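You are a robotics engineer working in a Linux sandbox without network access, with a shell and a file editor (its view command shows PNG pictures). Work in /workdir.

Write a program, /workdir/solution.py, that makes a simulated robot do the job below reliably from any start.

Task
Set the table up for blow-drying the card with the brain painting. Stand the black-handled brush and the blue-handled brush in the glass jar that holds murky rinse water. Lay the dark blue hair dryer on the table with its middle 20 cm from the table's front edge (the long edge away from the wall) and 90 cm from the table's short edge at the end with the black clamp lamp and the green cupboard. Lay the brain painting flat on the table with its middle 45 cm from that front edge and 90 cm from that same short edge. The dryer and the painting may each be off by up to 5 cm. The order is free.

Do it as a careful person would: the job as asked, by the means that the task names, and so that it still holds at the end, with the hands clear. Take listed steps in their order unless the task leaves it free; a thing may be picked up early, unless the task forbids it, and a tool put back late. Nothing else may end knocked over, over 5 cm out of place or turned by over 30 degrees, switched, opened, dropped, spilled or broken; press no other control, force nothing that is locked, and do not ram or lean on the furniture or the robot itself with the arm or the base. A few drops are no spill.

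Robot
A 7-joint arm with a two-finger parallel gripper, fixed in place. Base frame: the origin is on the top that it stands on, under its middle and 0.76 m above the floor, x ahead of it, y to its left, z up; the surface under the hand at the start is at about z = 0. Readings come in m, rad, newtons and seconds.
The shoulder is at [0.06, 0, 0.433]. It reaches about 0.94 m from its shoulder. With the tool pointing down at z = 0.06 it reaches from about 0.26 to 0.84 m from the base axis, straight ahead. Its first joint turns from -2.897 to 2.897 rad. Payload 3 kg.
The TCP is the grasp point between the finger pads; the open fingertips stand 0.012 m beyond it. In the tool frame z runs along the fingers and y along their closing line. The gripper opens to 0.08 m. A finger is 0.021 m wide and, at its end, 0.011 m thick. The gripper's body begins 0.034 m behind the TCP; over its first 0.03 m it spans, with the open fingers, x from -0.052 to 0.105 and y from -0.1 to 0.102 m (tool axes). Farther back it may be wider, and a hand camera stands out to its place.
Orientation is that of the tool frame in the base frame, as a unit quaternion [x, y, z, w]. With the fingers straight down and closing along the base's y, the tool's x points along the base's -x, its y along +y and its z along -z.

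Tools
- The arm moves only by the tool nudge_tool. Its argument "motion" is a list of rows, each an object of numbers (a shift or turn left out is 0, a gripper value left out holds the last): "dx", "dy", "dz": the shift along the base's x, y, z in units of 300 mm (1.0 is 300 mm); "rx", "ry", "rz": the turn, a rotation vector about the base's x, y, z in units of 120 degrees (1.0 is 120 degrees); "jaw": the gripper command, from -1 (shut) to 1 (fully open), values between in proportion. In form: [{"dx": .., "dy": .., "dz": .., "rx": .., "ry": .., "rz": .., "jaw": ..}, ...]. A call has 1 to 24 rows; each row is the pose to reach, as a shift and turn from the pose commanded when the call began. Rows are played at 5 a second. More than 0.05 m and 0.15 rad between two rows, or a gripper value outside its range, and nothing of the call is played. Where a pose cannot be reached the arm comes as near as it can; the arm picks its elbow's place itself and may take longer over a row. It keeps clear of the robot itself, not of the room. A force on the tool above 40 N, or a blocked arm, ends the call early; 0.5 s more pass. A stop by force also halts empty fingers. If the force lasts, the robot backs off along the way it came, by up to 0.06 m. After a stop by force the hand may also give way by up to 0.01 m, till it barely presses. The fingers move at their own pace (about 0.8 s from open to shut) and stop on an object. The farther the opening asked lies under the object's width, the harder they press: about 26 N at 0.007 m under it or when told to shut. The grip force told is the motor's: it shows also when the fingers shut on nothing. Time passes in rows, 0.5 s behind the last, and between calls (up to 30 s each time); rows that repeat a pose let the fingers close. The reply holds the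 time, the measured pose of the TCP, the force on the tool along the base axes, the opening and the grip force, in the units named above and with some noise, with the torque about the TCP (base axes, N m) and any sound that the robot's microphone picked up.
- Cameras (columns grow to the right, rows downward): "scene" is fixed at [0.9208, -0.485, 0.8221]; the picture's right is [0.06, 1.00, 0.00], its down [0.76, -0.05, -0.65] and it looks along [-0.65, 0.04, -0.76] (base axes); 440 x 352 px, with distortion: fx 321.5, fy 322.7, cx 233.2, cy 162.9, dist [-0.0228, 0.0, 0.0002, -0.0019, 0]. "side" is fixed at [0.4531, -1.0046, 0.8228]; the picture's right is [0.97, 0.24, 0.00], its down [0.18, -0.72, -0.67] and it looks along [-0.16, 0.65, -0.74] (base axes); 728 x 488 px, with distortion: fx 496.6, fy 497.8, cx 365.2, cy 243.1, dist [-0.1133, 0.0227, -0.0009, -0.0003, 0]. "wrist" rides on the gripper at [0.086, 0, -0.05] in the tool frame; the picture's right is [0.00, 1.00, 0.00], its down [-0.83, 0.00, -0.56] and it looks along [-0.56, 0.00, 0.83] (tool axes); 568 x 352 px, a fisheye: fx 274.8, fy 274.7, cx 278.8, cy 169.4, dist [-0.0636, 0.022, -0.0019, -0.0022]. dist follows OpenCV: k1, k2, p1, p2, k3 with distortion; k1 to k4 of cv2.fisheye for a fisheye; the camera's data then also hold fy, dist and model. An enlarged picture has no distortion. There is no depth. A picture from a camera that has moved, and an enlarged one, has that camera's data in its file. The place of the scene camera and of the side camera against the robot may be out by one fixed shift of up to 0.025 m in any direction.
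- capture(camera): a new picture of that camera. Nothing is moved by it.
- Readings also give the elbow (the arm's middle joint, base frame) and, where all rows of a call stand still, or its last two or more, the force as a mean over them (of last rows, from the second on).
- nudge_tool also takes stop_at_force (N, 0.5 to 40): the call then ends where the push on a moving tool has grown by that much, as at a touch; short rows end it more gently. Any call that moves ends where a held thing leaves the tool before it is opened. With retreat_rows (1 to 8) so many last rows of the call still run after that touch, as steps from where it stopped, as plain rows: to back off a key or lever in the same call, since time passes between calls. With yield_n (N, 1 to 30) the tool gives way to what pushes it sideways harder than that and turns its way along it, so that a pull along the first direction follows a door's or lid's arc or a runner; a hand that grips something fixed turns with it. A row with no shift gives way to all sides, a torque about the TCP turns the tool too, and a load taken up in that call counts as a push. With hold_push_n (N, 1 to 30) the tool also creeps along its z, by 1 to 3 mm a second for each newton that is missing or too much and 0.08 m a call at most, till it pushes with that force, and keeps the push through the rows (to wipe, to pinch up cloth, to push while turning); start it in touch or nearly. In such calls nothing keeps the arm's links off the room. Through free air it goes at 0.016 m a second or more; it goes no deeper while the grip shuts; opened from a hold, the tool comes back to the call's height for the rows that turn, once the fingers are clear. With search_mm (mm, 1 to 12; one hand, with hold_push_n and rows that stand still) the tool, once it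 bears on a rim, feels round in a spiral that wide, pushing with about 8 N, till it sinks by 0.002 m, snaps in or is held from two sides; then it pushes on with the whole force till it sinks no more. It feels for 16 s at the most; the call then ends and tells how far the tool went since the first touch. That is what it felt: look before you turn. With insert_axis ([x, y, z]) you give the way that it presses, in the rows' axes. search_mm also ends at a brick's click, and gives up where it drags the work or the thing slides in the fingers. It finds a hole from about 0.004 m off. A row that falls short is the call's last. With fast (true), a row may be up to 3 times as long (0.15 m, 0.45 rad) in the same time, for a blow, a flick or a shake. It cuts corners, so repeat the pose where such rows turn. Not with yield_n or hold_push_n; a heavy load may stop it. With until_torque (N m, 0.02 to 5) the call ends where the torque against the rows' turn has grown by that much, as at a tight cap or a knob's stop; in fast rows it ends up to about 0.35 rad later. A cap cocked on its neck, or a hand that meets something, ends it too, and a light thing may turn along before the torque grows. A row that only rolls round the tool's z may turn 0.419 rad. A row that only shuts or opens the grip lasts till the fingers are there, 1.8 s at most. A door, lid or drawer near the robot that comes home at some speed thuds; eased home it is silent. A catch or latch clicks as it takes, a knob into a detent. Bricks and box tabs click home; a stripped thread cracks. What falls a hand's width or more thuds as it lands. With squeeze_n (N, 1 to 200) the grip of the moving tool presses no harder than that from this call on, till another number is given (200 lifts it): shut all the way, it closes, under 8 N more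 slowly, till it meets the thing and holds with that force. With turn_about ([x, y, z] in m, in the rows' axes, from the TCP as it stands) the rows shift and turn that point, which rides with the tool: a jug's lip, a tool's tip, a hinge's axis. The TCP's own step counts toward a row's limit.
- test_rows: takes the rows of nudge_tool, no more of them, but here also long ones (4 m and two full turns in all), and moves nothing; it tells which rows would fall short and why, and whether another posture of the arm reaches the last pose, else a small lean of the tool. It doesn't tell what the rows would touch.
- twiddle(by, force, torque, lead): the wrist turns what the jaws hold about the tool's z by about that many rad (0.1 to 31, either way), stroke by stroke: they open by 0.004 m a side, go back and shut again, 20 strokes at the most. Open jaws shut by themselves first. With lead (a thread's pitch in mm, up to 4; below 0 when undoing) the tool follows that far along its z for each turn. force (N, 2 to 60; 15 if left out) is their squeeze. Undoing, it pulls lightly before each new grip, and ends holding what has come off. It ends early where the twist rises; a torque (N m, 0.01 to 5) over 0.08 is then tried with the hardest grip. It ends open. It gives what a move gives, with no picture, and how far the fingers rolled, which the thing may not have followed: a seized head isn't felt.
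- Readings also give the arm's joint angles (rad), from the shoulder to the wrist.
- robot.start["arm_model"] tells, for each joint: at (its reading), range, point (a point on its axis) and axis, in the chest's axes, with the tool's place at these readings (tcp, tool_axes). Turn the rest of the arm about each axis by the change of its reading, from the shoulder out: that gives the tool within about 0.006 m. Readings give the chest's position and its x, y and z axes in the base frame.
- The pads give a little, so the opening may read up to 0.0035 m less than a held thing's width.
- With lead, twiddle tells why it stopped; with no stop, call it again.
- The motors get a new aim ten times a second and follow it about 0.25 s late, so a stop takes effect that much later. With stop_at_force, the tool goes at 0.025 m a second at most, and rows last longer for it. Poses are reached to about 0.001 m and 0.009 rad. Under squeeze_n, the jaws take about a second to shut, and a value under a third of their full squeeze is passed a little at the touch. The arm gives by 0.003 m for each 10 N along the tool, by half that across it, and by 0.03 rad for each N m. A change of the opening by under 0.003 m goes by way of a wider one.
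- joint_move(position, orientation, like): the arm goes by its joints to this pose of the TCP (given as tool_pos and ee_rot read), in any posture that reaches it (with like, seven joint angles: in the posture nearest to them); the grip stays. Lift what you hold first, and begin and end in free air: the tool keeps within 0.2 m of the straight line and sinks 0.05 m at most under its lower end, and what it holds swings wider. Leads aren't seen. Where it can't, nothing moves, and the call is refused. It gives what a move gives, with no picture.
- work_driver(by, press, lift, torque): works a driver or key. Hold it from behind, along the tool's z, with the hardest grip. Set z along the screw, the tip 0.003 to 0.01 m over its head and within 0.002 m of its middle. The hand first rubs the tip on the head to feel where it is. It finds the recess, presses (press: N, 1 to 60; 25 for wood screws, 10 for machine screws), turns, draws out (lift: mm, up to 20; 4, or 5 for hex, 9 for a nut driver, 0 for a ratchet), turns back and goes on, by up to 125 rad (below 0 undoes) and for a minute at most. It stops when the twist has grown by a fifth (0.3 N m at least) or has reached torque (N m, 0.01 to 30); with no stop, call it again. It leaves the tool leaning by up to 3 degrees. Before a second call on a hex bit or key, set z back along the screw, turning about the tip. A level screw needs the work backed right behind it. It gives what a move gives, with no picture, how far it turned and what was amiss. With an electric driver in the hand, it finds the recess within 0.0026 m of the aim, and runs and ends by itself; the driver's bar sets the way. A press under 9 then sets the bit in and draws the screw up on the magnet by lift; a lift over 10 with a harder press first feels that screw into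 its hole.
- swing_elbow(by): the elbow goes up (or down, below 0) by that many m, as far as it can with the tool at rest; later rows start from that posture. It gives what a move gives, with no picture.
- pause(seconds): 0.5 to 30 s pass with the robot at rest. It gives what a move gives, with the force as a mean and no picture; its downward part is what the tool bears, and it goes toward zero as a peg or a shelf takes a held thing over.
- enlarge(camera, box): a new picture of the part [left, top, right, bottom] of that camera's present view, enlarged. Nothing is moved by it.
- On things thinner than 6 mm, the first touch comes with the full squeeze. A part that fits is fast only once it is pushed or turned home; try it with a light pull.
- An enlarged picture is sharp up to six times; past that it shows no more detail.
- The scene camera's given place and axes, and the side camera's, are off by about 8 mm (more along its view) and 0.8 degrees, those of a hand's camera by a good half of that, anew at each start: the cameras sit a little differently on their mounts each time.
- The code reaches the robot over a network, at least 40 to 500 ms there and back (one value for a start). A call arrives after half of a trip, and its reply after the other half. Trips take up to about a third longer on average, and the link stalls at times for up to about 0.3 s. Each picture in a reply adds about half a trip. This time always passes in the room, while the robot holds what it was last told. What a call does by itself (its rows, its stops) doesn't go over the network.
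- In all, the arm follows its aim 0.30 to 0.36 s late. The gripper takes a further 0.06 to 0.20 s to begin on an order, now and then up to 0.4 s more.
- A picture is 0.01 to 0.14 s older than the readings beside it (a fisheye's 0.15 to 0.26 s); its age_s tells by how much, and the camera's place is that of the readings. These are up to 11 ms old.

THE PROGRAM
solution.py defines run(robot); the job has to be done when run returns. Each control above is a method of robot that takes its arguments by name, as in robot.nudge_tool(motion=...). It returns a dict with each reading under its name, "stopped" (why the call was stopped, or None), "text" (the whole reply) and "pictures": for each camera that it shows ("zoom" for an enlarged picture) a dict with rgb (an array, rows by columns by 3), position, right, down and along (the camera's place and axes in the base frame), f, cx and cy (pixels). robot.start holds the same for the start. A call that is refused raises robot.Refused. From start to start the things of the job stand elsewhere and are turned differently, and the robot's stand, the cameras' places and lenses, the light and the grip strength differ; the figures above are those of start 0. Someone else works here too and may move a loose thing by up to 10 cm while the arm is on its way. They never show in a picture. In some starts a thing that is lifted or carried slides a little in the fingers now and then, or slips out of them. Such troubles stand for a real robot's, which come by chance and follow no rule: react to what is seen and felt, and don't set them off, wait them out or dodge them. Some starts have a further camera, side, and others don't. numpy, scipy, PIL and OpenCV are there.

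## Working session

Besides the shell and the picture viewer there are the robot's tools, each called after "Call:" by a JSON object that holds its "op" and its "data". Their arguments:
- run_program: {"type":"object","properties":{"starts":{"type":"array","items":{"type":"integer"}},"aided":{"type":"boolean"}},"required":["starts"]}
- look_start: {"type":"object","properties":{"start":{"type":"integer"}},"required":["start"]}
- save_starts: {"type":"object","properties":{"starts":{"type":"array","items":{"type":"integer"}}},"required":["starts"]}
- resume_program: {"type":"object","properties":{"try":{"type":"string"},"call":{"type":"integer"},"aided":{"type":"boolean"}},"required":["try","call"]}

Start 0 reads:
clock: 0.0
tool_pos: [-0.0275, -0.4792, 0.339]
ee_rot: [0.0, 1.0, 0.0, 0.0]
force: [0.2, 0.6, 0.3]
wrist_torque: [-0.01, -0.01, 0.0]
opening: 0.0799
grasp_force: 0.0
joint angles: [-1.751, -0.054, 0.0, 2.391, 0.0, 0.805, -1.751]
elbow: [0.0491, -0.0682, 0.751]
chest position: [0.0, -0.0, 0.433]
chest axes: [[1.0, 0.0, 0.0], [0.0, 1.0, 0.0], [0.0, 0.0, 1.0]]
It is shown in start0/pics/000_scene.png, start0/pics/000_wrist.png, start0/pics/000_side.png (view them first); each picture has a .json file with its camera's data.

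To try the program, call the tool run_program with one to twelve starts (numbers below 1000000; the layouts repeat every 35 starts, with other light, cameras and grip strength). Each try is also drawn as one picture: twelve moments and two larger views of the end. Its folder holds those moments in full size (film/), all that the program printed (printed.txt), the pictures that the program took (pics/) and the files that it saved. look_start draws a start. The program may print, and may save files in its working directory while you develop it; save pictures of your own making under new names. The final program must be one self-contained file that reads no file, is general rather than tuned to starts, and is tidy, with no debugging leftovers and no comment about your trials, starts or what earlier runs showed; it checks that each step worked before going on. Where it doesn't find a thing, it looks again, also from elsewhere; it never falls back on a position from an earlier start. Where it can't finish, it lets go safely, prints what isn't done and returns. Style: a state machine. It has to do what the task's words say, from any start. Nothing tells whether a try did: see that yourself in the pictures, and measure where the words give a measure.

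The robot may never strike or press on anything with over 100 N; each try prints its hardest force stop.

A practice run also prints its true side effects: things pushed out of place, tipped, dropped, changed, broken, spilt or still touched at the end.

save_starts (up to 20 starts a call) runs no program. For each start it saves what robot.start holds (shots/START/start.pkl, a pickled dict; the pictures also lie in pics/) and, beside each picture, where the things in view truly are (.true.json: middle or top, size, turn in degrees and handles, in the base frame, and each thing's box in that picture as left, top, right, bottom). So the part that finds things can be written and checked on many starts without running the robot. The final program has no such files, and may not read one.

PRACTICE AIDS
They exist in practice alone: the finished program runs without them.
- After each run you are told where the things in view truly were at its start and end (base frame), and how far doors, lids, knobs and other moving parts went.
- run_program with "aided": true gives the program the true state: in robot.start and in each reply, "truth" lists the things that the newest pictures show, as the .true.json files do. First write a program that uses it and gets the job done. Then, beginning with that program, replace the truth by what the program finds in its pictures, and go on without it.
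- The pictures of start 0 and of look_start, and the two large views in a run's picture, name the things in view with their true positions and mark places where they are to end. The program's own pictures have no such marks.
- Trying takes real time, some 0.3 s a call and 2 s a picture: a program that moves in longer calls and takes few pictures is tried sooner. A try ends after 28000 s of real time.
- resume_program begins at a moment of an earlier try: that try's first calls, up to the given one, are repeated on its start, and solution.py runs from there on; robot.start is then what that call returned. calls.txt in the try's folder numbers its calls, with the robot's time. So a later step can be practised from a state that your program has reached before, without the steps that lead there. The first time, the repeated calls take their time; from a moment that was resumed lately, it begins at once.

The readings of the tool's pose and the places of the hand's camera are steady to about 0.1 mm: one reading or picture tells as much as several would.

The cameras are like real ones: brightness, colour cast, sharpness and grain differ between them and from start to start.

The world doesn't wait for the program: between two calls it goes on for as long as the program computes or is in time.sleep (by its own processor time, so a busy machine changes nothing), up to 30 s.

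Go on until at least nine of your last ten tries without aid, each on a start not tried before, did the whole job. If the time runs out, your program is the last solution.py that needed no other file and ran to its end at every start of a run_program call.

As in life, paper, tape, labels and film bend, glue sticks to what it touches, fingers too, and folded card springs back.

```bash
cd /workdir; ls -laR . | head -50; cat start0/pics/*.json; nproc; free -g; python3 -c "import cv2, scipy, numpy; print(cv2.__version__, scipy.__version__, numpy.__version__)"; pip list 2>/dev/null
```

```text
.:
total 16
drwxr-xr-x  4 agent agent 4096 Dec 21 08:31 .
drwxr-xr-x 22 root  root  4096 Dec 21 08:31 ..
drwxr-xr-x  2 agent agent 4096 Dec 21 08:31 pics
drwxr-xr-x  3 agent agent 4096 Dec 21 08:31 start0

./pics:
total 8
drwxr-xr-x 2 agent agent 4096 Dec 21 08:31 .
drwxr-xr-x 4 agent agent 4096 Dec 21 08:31 ..

./start0:
total 12
drwxr-xr-x 3 agent agent 4096 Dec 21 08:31 .
drwxr-xr-x 4 agent agent 4096 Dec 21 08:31 ..
drwxr-xr-x 2 agent agent 4096 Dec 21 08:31 pics

./start0/pics:
total 1036
drwxr-xr-x 2 agent agent   4096 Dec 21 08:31 .
drwxr-xr-x 3 agent agent   4096 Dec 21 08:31 ..
-rw-r--r-- 1 agent agent    272 Jan  1  1970 000_scene.json
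-rw-r--r-- 1 agent agent 259962 Jan  1  1970 000_scene.png
-rw-r--r-- 1 agent agent    276 Jan  1  1970 000_side.json
-rw-r--r-- 1 agent agent 500762 Jan  1  1970 000_side.png
-rw-r--r-- 1 agent agent    270 Jan  1  1970 000_wrist.json
-rw-r--r-- 1 agent agent 273614 Jan  1  1970 000_wrist.png
{"position": [0.9208, -0.485, 0.8221], "right": [0.0628, 0.998, 0.0], "down": [0.7594, -0.0478, -0.6489], "along": [-0.6476, 0.0408, -0.7609], "f": 321.5, "cx": 233.2, "cy": 162.9, "fy": 322.7, "dist": [-0.0228, 0.0, 0.0002, -0.0019, 0], "model": "radial", "age_s": 0.117}{"position": [0.4531, -1.0046, 0.8228], "right": [0.97, 0.2432, 0.0], "down": [0.1803, -0.7193, -0.6709], "along": [-0.1632, 0.6508, -0.7415], "f": 496.6, "cx": 365.2, "cy": 243.1, "fy": 497.8, "dist": [-0.1133, 0.0227, -0.0009, -0.0003, 0], "model": "radial", "age_s": 0.112}{"position": [-0.1146, -0.4794, 0.389], "right": [-0.0002, 1.0, 0.0003], "down": [0.8278, 0.0, 0.5611], "along": [0.5611, 0.0004, -0.8278], "f": 274.8, "cx": 278.8, "cy": 169.4, "fy": 274.7, "dist": [-0.0636, 0.022, -0.0019, -0.0022], "model": "fisheye", "age_s": 0.197}2
               total        used        free      shared  buff/cache   available
Mem:               3           0           3           0           0           3
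Swap:              0           0           0
4.12.0 1.16.1 2.3.5
```

View /workdir/start0/pics/000_scene.png

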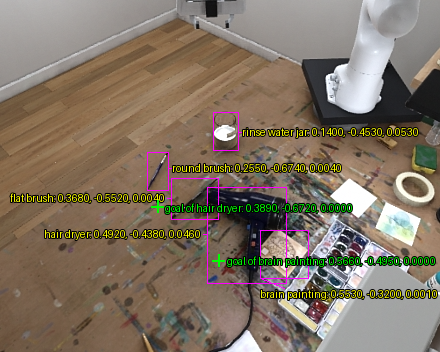

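View /workdir/start0/pics/000_side.png

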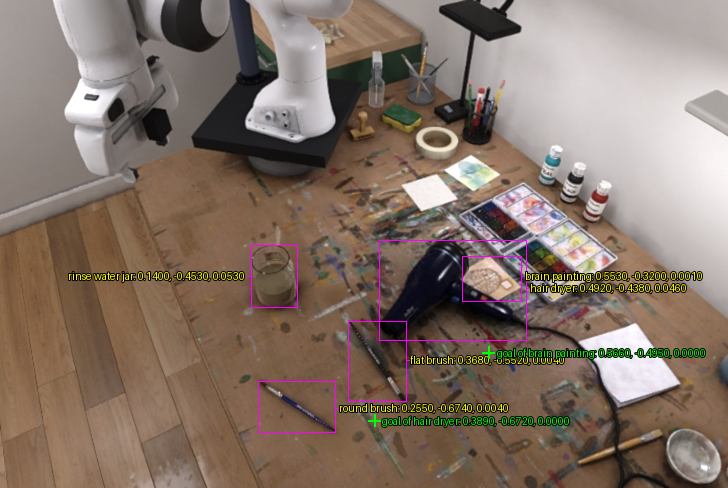

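View /workdir/start0/pics/000_wrist.png

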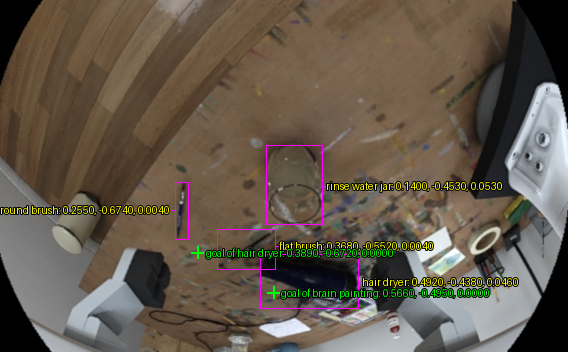

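Call:
{"op": "save_starts", "data": {"starts": [0,1,2,3,4,5,6,7,8,9,10,11,12,13,14,15,16,17,18,19]}}

```text
shots/0: start.pkl, pics/000_scene.true.json, pics/000_wrist.true.json, pics/000_side.true.json
shots/1: start.pkl, pics/000_scene.true.json, pics/000_wrist.true.json, pics/000_side.true.json
shots/2: start.pkl, pics/000_scene.true.json, pics/000_wrist.true.json, pics/000_side.true.json
shots/3: start.pkl, pics/000_scene.true.json, pics/000_wrist.true.json, pics/000_side.true.json
shots/4: start.pkl, pics/000_scene.true.json, pics/000_wrist.true.json, pics/000_side.true.json
shots/5: start.pkl, pics/000_scene.true.json, pics/000_wrist.true.json, pics/000_side.true.json
shots/6: start.pkl, pics/000_scene.true.json, pics/000_wrist.true.json, pics/000_side.true.json
shots/7: start.pkl, pics/000_scene.true.json, pics/000_wrist.true.json, pics/000_side.true.json
shots/8: start.pkl, pics/000_scene.true.json, pics/000_wrist.true.json, pics/000_side.true.json
shots/9: start.pkl, pics/000_scene.true.json, pics/000_wrist.true.json, pics/000_side.true.json
shots/10: start.pkl, pics/000_scene.true.json, pics/000_wrist.true.json, pics/000_side.true.json
shots/11: start.pkl, pics/000_scene.true.json, pics/000_wrist.true.json, pics/000_side.true.json
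shots/12: start.pkl, pics/000_scene.true.json, pics/000_wrist.true.json, pics/000_side.true.json
shots/13: start.pkl, pics/000_scene.true.json, pics/000_wrist.true.json, pics/000_side.true.json
shots/14: start.pkl, pics/000_scene.true.json, pics/000_wrist.true.json, pics/000_side.true.json
shots/15: start.pkl, pics/000_scene.true.json, pics/000_wrist.true.json, pics/000_side.true.json
shots/16: start.pkl, pics/000_scene.true.json, pics/000_wrist.true.json, pics/000_side.true.json
shots/17: start.pkl, pics/000_scene.true.json, pics/000_wrist.true.json, pics/000_side.true.json
shots/18: start.pkl, pics/000_scene.true.json, pics/000_wrist.true.json, pics/000_side.true.json
shots/19: start.pkl, pics/000_scene.true.json, pics/000_wrist.true.json, pics/000_side.true.json
```

Call:
{"op": "save_starts", "data": {"starts": [20,21,22,23,24,25,26,27,28,29,30,31,32,33,34,35,36,37,38,39]}}

```text
shots/20: start.pkl, pics/000_scene.true.json, pics/000_wrist.true.json, pics/000_side.true.json
shots/21: start.pkl, pics/000_scene.true.json, pics/000_wrist.true.json, pics/000_side.true.json
shots/22: start.pkl, pics/000_scene.true.json, pics/000_wrist.true.json, pics/000_side.true.json
shots/23: start.pkl, pics/000_scene.true.json, pics/000_wrist.true.json, pics/000_side.true.json
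shots/24: start.pkl, pics/000_scene.true.json, pics/000_wrist.true.json, pics/000_side.true.json
shots/25: start.pkl, pics/000_scene.true.json, pics/000_wrist.true.json, pics/000_side.true.json
shots/26: start.pkl, pics/000_scene.true.json, pics/000_wrist.true.json, pics/000_side.true.json
shots/27: start.pkl, pics/000_scene.true.json, pics/000_wrist.true.json, pics/000_side.true.json
shots/28: start.pkl, pics/000_scene.true.json, pics/000_wrist.true.json, pics/000_side.true.json
shots/29: start.pkl, pics/000_scene.true.json, pics/000_wrist.true.json, pics/000_side.true.json
shots/30: start.pkl, pics/000_scene.true.json, pics/000_wrist.true.json, pics/000_side.true.json
shots/31: start.pkl, pics/000_scene.true.json, pics/000_wrist.true.json, pics/000_side.true.json
shots/32: start.pkl, pics/000_scene.true.json, pics/000_wrist.true.json, pics/000_side.true.json
shots/33: start.pkl, pics/000_scene.true.json, pics/000_wrist.true.json, pics/000_side.true.json
shots/34: start.pkl, pics/000_scene.true.json, pics/000_wrist.true.json, pics/000_side.true.json
shots/35: start.pkl, pics/000_scene.true.json, pics/000_wrist.true.json, pics/000_side.true.json
shots/36: start.pkl, pics/000_scene.true.json, pics/000_wrist.true.json, pics/000_side.true.json
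shots/37: start.pkl, pics/000_scene.true.json, pics/000_wrist.true.json, pics/000_side.true.json
shots/38: start.pkl, pics/000_scene.true.json, pics/000_wrist.true.json, pics/000_side.true.json
shots/39: start.pkl, pics/000_scene.true.json, pics/000_wrist.true.json, pics/000_side.true.json
```

```bash
cd /workdir; ls shots/0 shots/0/pics; cat shots/0/pics/*.true.json; python3 -c "
import pickle
d=pickle.load(open('shots/0/start.pkl','rb'))
for k,v in d.items():
    if k=='pictures':
        for c,p in v.items(): print(c,{a:(b if a!='rgb' else b.shape) for a,b in p.items()})
    else: print(k,repr(v))
"
```

```text
shots/0:
pics
start.pkl

shots/0/pics:
000_scene.json
000_scene.png
000_scene.true.json
000_side.json
000_side.png
000_side.true.json
000_wrist.json
000_wrist.png
000_wrist.true.json
{"time_s": 0.0, "things": [{"name": "flat brush", "centre": [0.368, -0.552, 0.004], "size": [0.192, 0.008, 0.008], "yaw": -45.0, "tilt": 0, "foot_top_z": [0.0, 0.008], "box": [171, 178, 218, 219]}, {"name": "rinse water jar", "centre": [0.14, -0.453, 0.053], "size": [0.08, 0.08, 0.105], "yaw": -116.0, "tilt": 0, "foot_top_z": [0.0, 0.105], "box": [213, 112, 238, 150]}, {"name": "round brush", "centre": [0.255, -0.674, 0.004], "size": [0.168, 0.008, 0.008], "yaw": 161.0, "tilt": 0, "foot_top_z": [0.0, 0.008], "box": [147, 152, 168, 190]}, {"name": "hair dryer", "centre": [0.492, -0.438, 0.046], "size": [0.217, 0.234, 0.092], "yaw": 66.0, "tilt": 0, "foot_top_z": [0.0, 0.092], "handles": [[0.546, -0.393, 0.023]], "box": [207, 187, 286, 283]}, {"name": "work table front strip", "top": [0.265, -0.654, 0.0], "size": [1.52, 0.22], "yaw": -45.0}, {"name": "brain painting", "centre": [0.553, -0.32, 0.001], "corners": [[0.624, -0.317, 0.001], [0.553, -0.248, 0.001], [0.482, -0.323, 0.001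], [0.553, -0.391, 0.004]], "top_z": 0.004, "box": [260, 230, 308, 278]}, {"name": "paint-stained table middle", "top": [0.438, -0.368, 0.0], "size": [0.4, 0.34], "yaw": -45.0}]}{"time_s": 0.0, "things": [{"name": "flat brush", "centre": [0.368, -0.552, 0.004], "size": [0.192, 0.008, 0.008], "yaw": -45.0, "tilt": 0, "foot_top_z": [0.0, 0.008], "box": [348, 321, 406, 401]}, {"name": "rinse water jar", "centre": [0.14, -0.453, 0.053], "size": [0.08, 0.08, 0.105], "yaw": -116.0, "tilt": 0, "foot_top_z": [0.0, 0.105], "box": [251, 245, 297, 307]}, {"name": "round brush", "centre": [0.255, -0.674, 0.004], "size": [0.168, 0.008, 0.008], "yaw": 161.0, "tilt": 0, "foot_top_z": [0.0, 0.008], "box": [258, 381, 335, 432]}, {"name": "hair dryer", "centre": [0.492, -0.438, 0.046], "size": [0.217, 0.234, 0.092], "yaw": 66.0, "tilt": 0, "foot_top_z": [0.0, 0.092], "handles": [[0.546, -0.393, 0.023]], "box": [379, 240, 526, 340]}, {"name": "work table front strip", "top": [0.265, -0.654, 0.0], "size": [1.52, 0.22], "yaw": -45.0}, {"name": "brain painting", "centre": [0.553, -0.32, 0.001], "corners": [[0.624, -0.317, 0.001], [0.553, -0.248, 0.001], [0.482, -0.323, 0.001], [0.553, -0.391, 0.004]], "top_z": 0.004, "box": [462, 256, 521, 301]}, {"name": "paint-stained table middle", "top": [0.438, -0.368, 0.0], "size": [0.4, 0.34], "yaw": -45.0}]}{"time_s": 0.0, "things": [{"name": "flat brush", "centre": [0.368, -0.552, 0.004], "size": [0.192, 0.008, 0.008], "yaw": -45.0, "tilt": 0, "foot_top_z": [0.0, 0.008], "box": [217, 229, 275, 269]}, {"name": "rinse water jar", "centre": [0.14, -0.453, 0.053], "size": [0.08, 0.08, 0.105], "yaw": -116.0, "tilt": 0, "foot_top_z": [0.0, 0.105], "box": [266, 145, 322, 224]}, {"name": "round brush", "centre": [0.255, -0.674, 0.004], "size": [0.168, 0.008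, 0.008], "yaw": 161.0, "tilt": 0, "foot_top_z": [0.0, 0.008], "box": [175, 182, 188, 239]}, {"name": "hair dryer", "centre": [0.492, -0.438, 0.046], "size": [0.217, 0.234, 0.092], "yaw": 66.0, "tilt": 0, "foot_top_z": [0.0, 0.092], "handles": [[0.546, -0.393, 0.023]], "box": [260, 254, 358, 308]}, {"name": "work table front strip", "top": [0.265, -0.654, 0.0], "size": [1.52, 0.22], "yaw": -45.0}, {"name": "brain painting", "centre": [0.553, -0.32, 0.001], "corners": [[0.624, -0.317, 0.001], [0.553, -0.248, 0.001], [0.482, -0.323, 0.001], [0.553, -0.391, 0.004]], "top_z": 0.004}, {"name": "paint-stained table middle", "top": [0.438, -0.368, 0.0], "size": [0.4, 0.34], "yaw": -45.0}]}stopped None
text 'clock: 0.0\ntool_pos: [-0.0275, -0.4792, 0.339]\nee_rot: [0.0, 1.0, 0.0, 0.0]\nforce: [0.2, 0.6, 0.3]\nwrist_torque: [-0.01, -0.01, 0.0]\nopening: 0.0799\ngrasp_force: 0.0\njoint angles: [-1.751, -0.054, 0.0, 2.391, 0.0, 0.805, -1.751]\nelbow: [0.0491, -0.0682, 0.751]\nchest position: [0.0, -0.0, 0.433]\nchest axes: [[1.0, 0.0, 0.0], [0.0, 1.0, 0.0], [0.0, 0.0, 1.0]]'
clock 0.0
tool_pos [-0.0275, -0.4792, 0.339]
ee_rot [0.0, 1.0, 0.0, 0.0]
force [0.2, 0.6, 0.3]
wrist_torque [-0.01, -0.01, 0.0]
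opening 0.0799
grasp_force 0.0
joint angles [-1.751, -0.054, 0.0, 2.391, 0.0, 0.805, -1.751]
elbow [0.0491, -0.0682, 0.751]
chest position [0.0, -0.0, 0.433]
chest axes [[1.0, 0.0, 0.0], [0.0, 1.0, 0.0], [0.0, 0.0, 1.0]]
scene {'position': array([ 0.9208, -0.485 ,  0.8221]), 'right': array([0.0628, 0.998 , 0.    ]), 'down': array([ 0.7594, -0.0478, -0.6489]), 'along': array([-0.6476,  0.0408, -0.7609]), 'f': 321.5, 'cx': 233.2, 'cy': 162.9, 'fy': 322.7, 'dist': array([-0.0228,  0.    ,  0.0002, -0.0019,  0.    ]), 'model': 'radial', 'age_s': 0.117, 'rgb': (352, 440, 3)}
wrist {'position': array([-0.1146, -0.4794,  0.389 ]), 'right': array([-2.e-04,  1.e+00,  3.e-04]), 'down': array([0.8278, 0.    , 0.5611]), 'along': array([ 5.611e-01,  4.000e-04, -8.278e-01]), 'f': 274.8, 'cx': 278.8, 'cy': 169.4, 'fy': 274.7, 'dist': array([-0.0636,  0.022 , -0.0019, -0.0022]), 'model': 'fisheye', 'age_s': 0.197, 'rgb': (352, 568, 3)}
side {'position': array([ 0.4531, -1.0046,  0.8228]), 'right': array([0.97  , 0.2432, 0.    ]), 'down': array([ 0.1803, -0.7193, -0.6709]), 'along': array([-0.1632,  0.6508, -0.7415]), 'f': 496.6, 'cx': 365.2, 'cy': 243.1, 'fy': 497.8, 'dist': array([-0.1133,  0.0227, -0.0009, -0.0003,  0.    ]), 'model': 'radial', 'age_s': 0.112, 'rgb': (488, 728, 3)}
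arm_model {'at': [-1.75126, -0.05393, -0.00017, 2.39128, -0.00017, 0.80425, -1.75144], 'range': [[-2.86234, 2.86234], [-1.72788, 1.72788], [-2.86234, 2.86234], [0.10472, 3.03687], [-2.86234, 2.86234], [-0.57596, 3.12414], [-3.64774, 2.07694]], 'point': [[0.06, 0.0, 0.0], [0.06, 0.0, 0.0], [0.0631, 0.0168, 0.3156], [0.0483, -0.0643, 0.32], [-0.0117, -0.3927, 0.1131], [-0.0117, -0.3927, 0.1131], [-0.0275, -0.4792, 0.0061]], 'axis': [[0.0, 0.0, 1.0], [0.9838, -0.1795, 0.0], [0.0097, 0.0531, 0.9985], [0.9837, -0.1797, 0.0], [-0.1294, -0.7086, -0.6936], [0.9837, -0.1796, -0.0001], [-0.0001, 0.0, -1.0]], 'slides': [False, False, False, False, False, False, False], 'tcp': [-0.0276, -0.4792, -0.0939], 'tool_axes': [[-1.0, 0.0, 0.0001], [0.0, 1.0, 0.0], [-0.0001, 0.0, -1.0]]}
```

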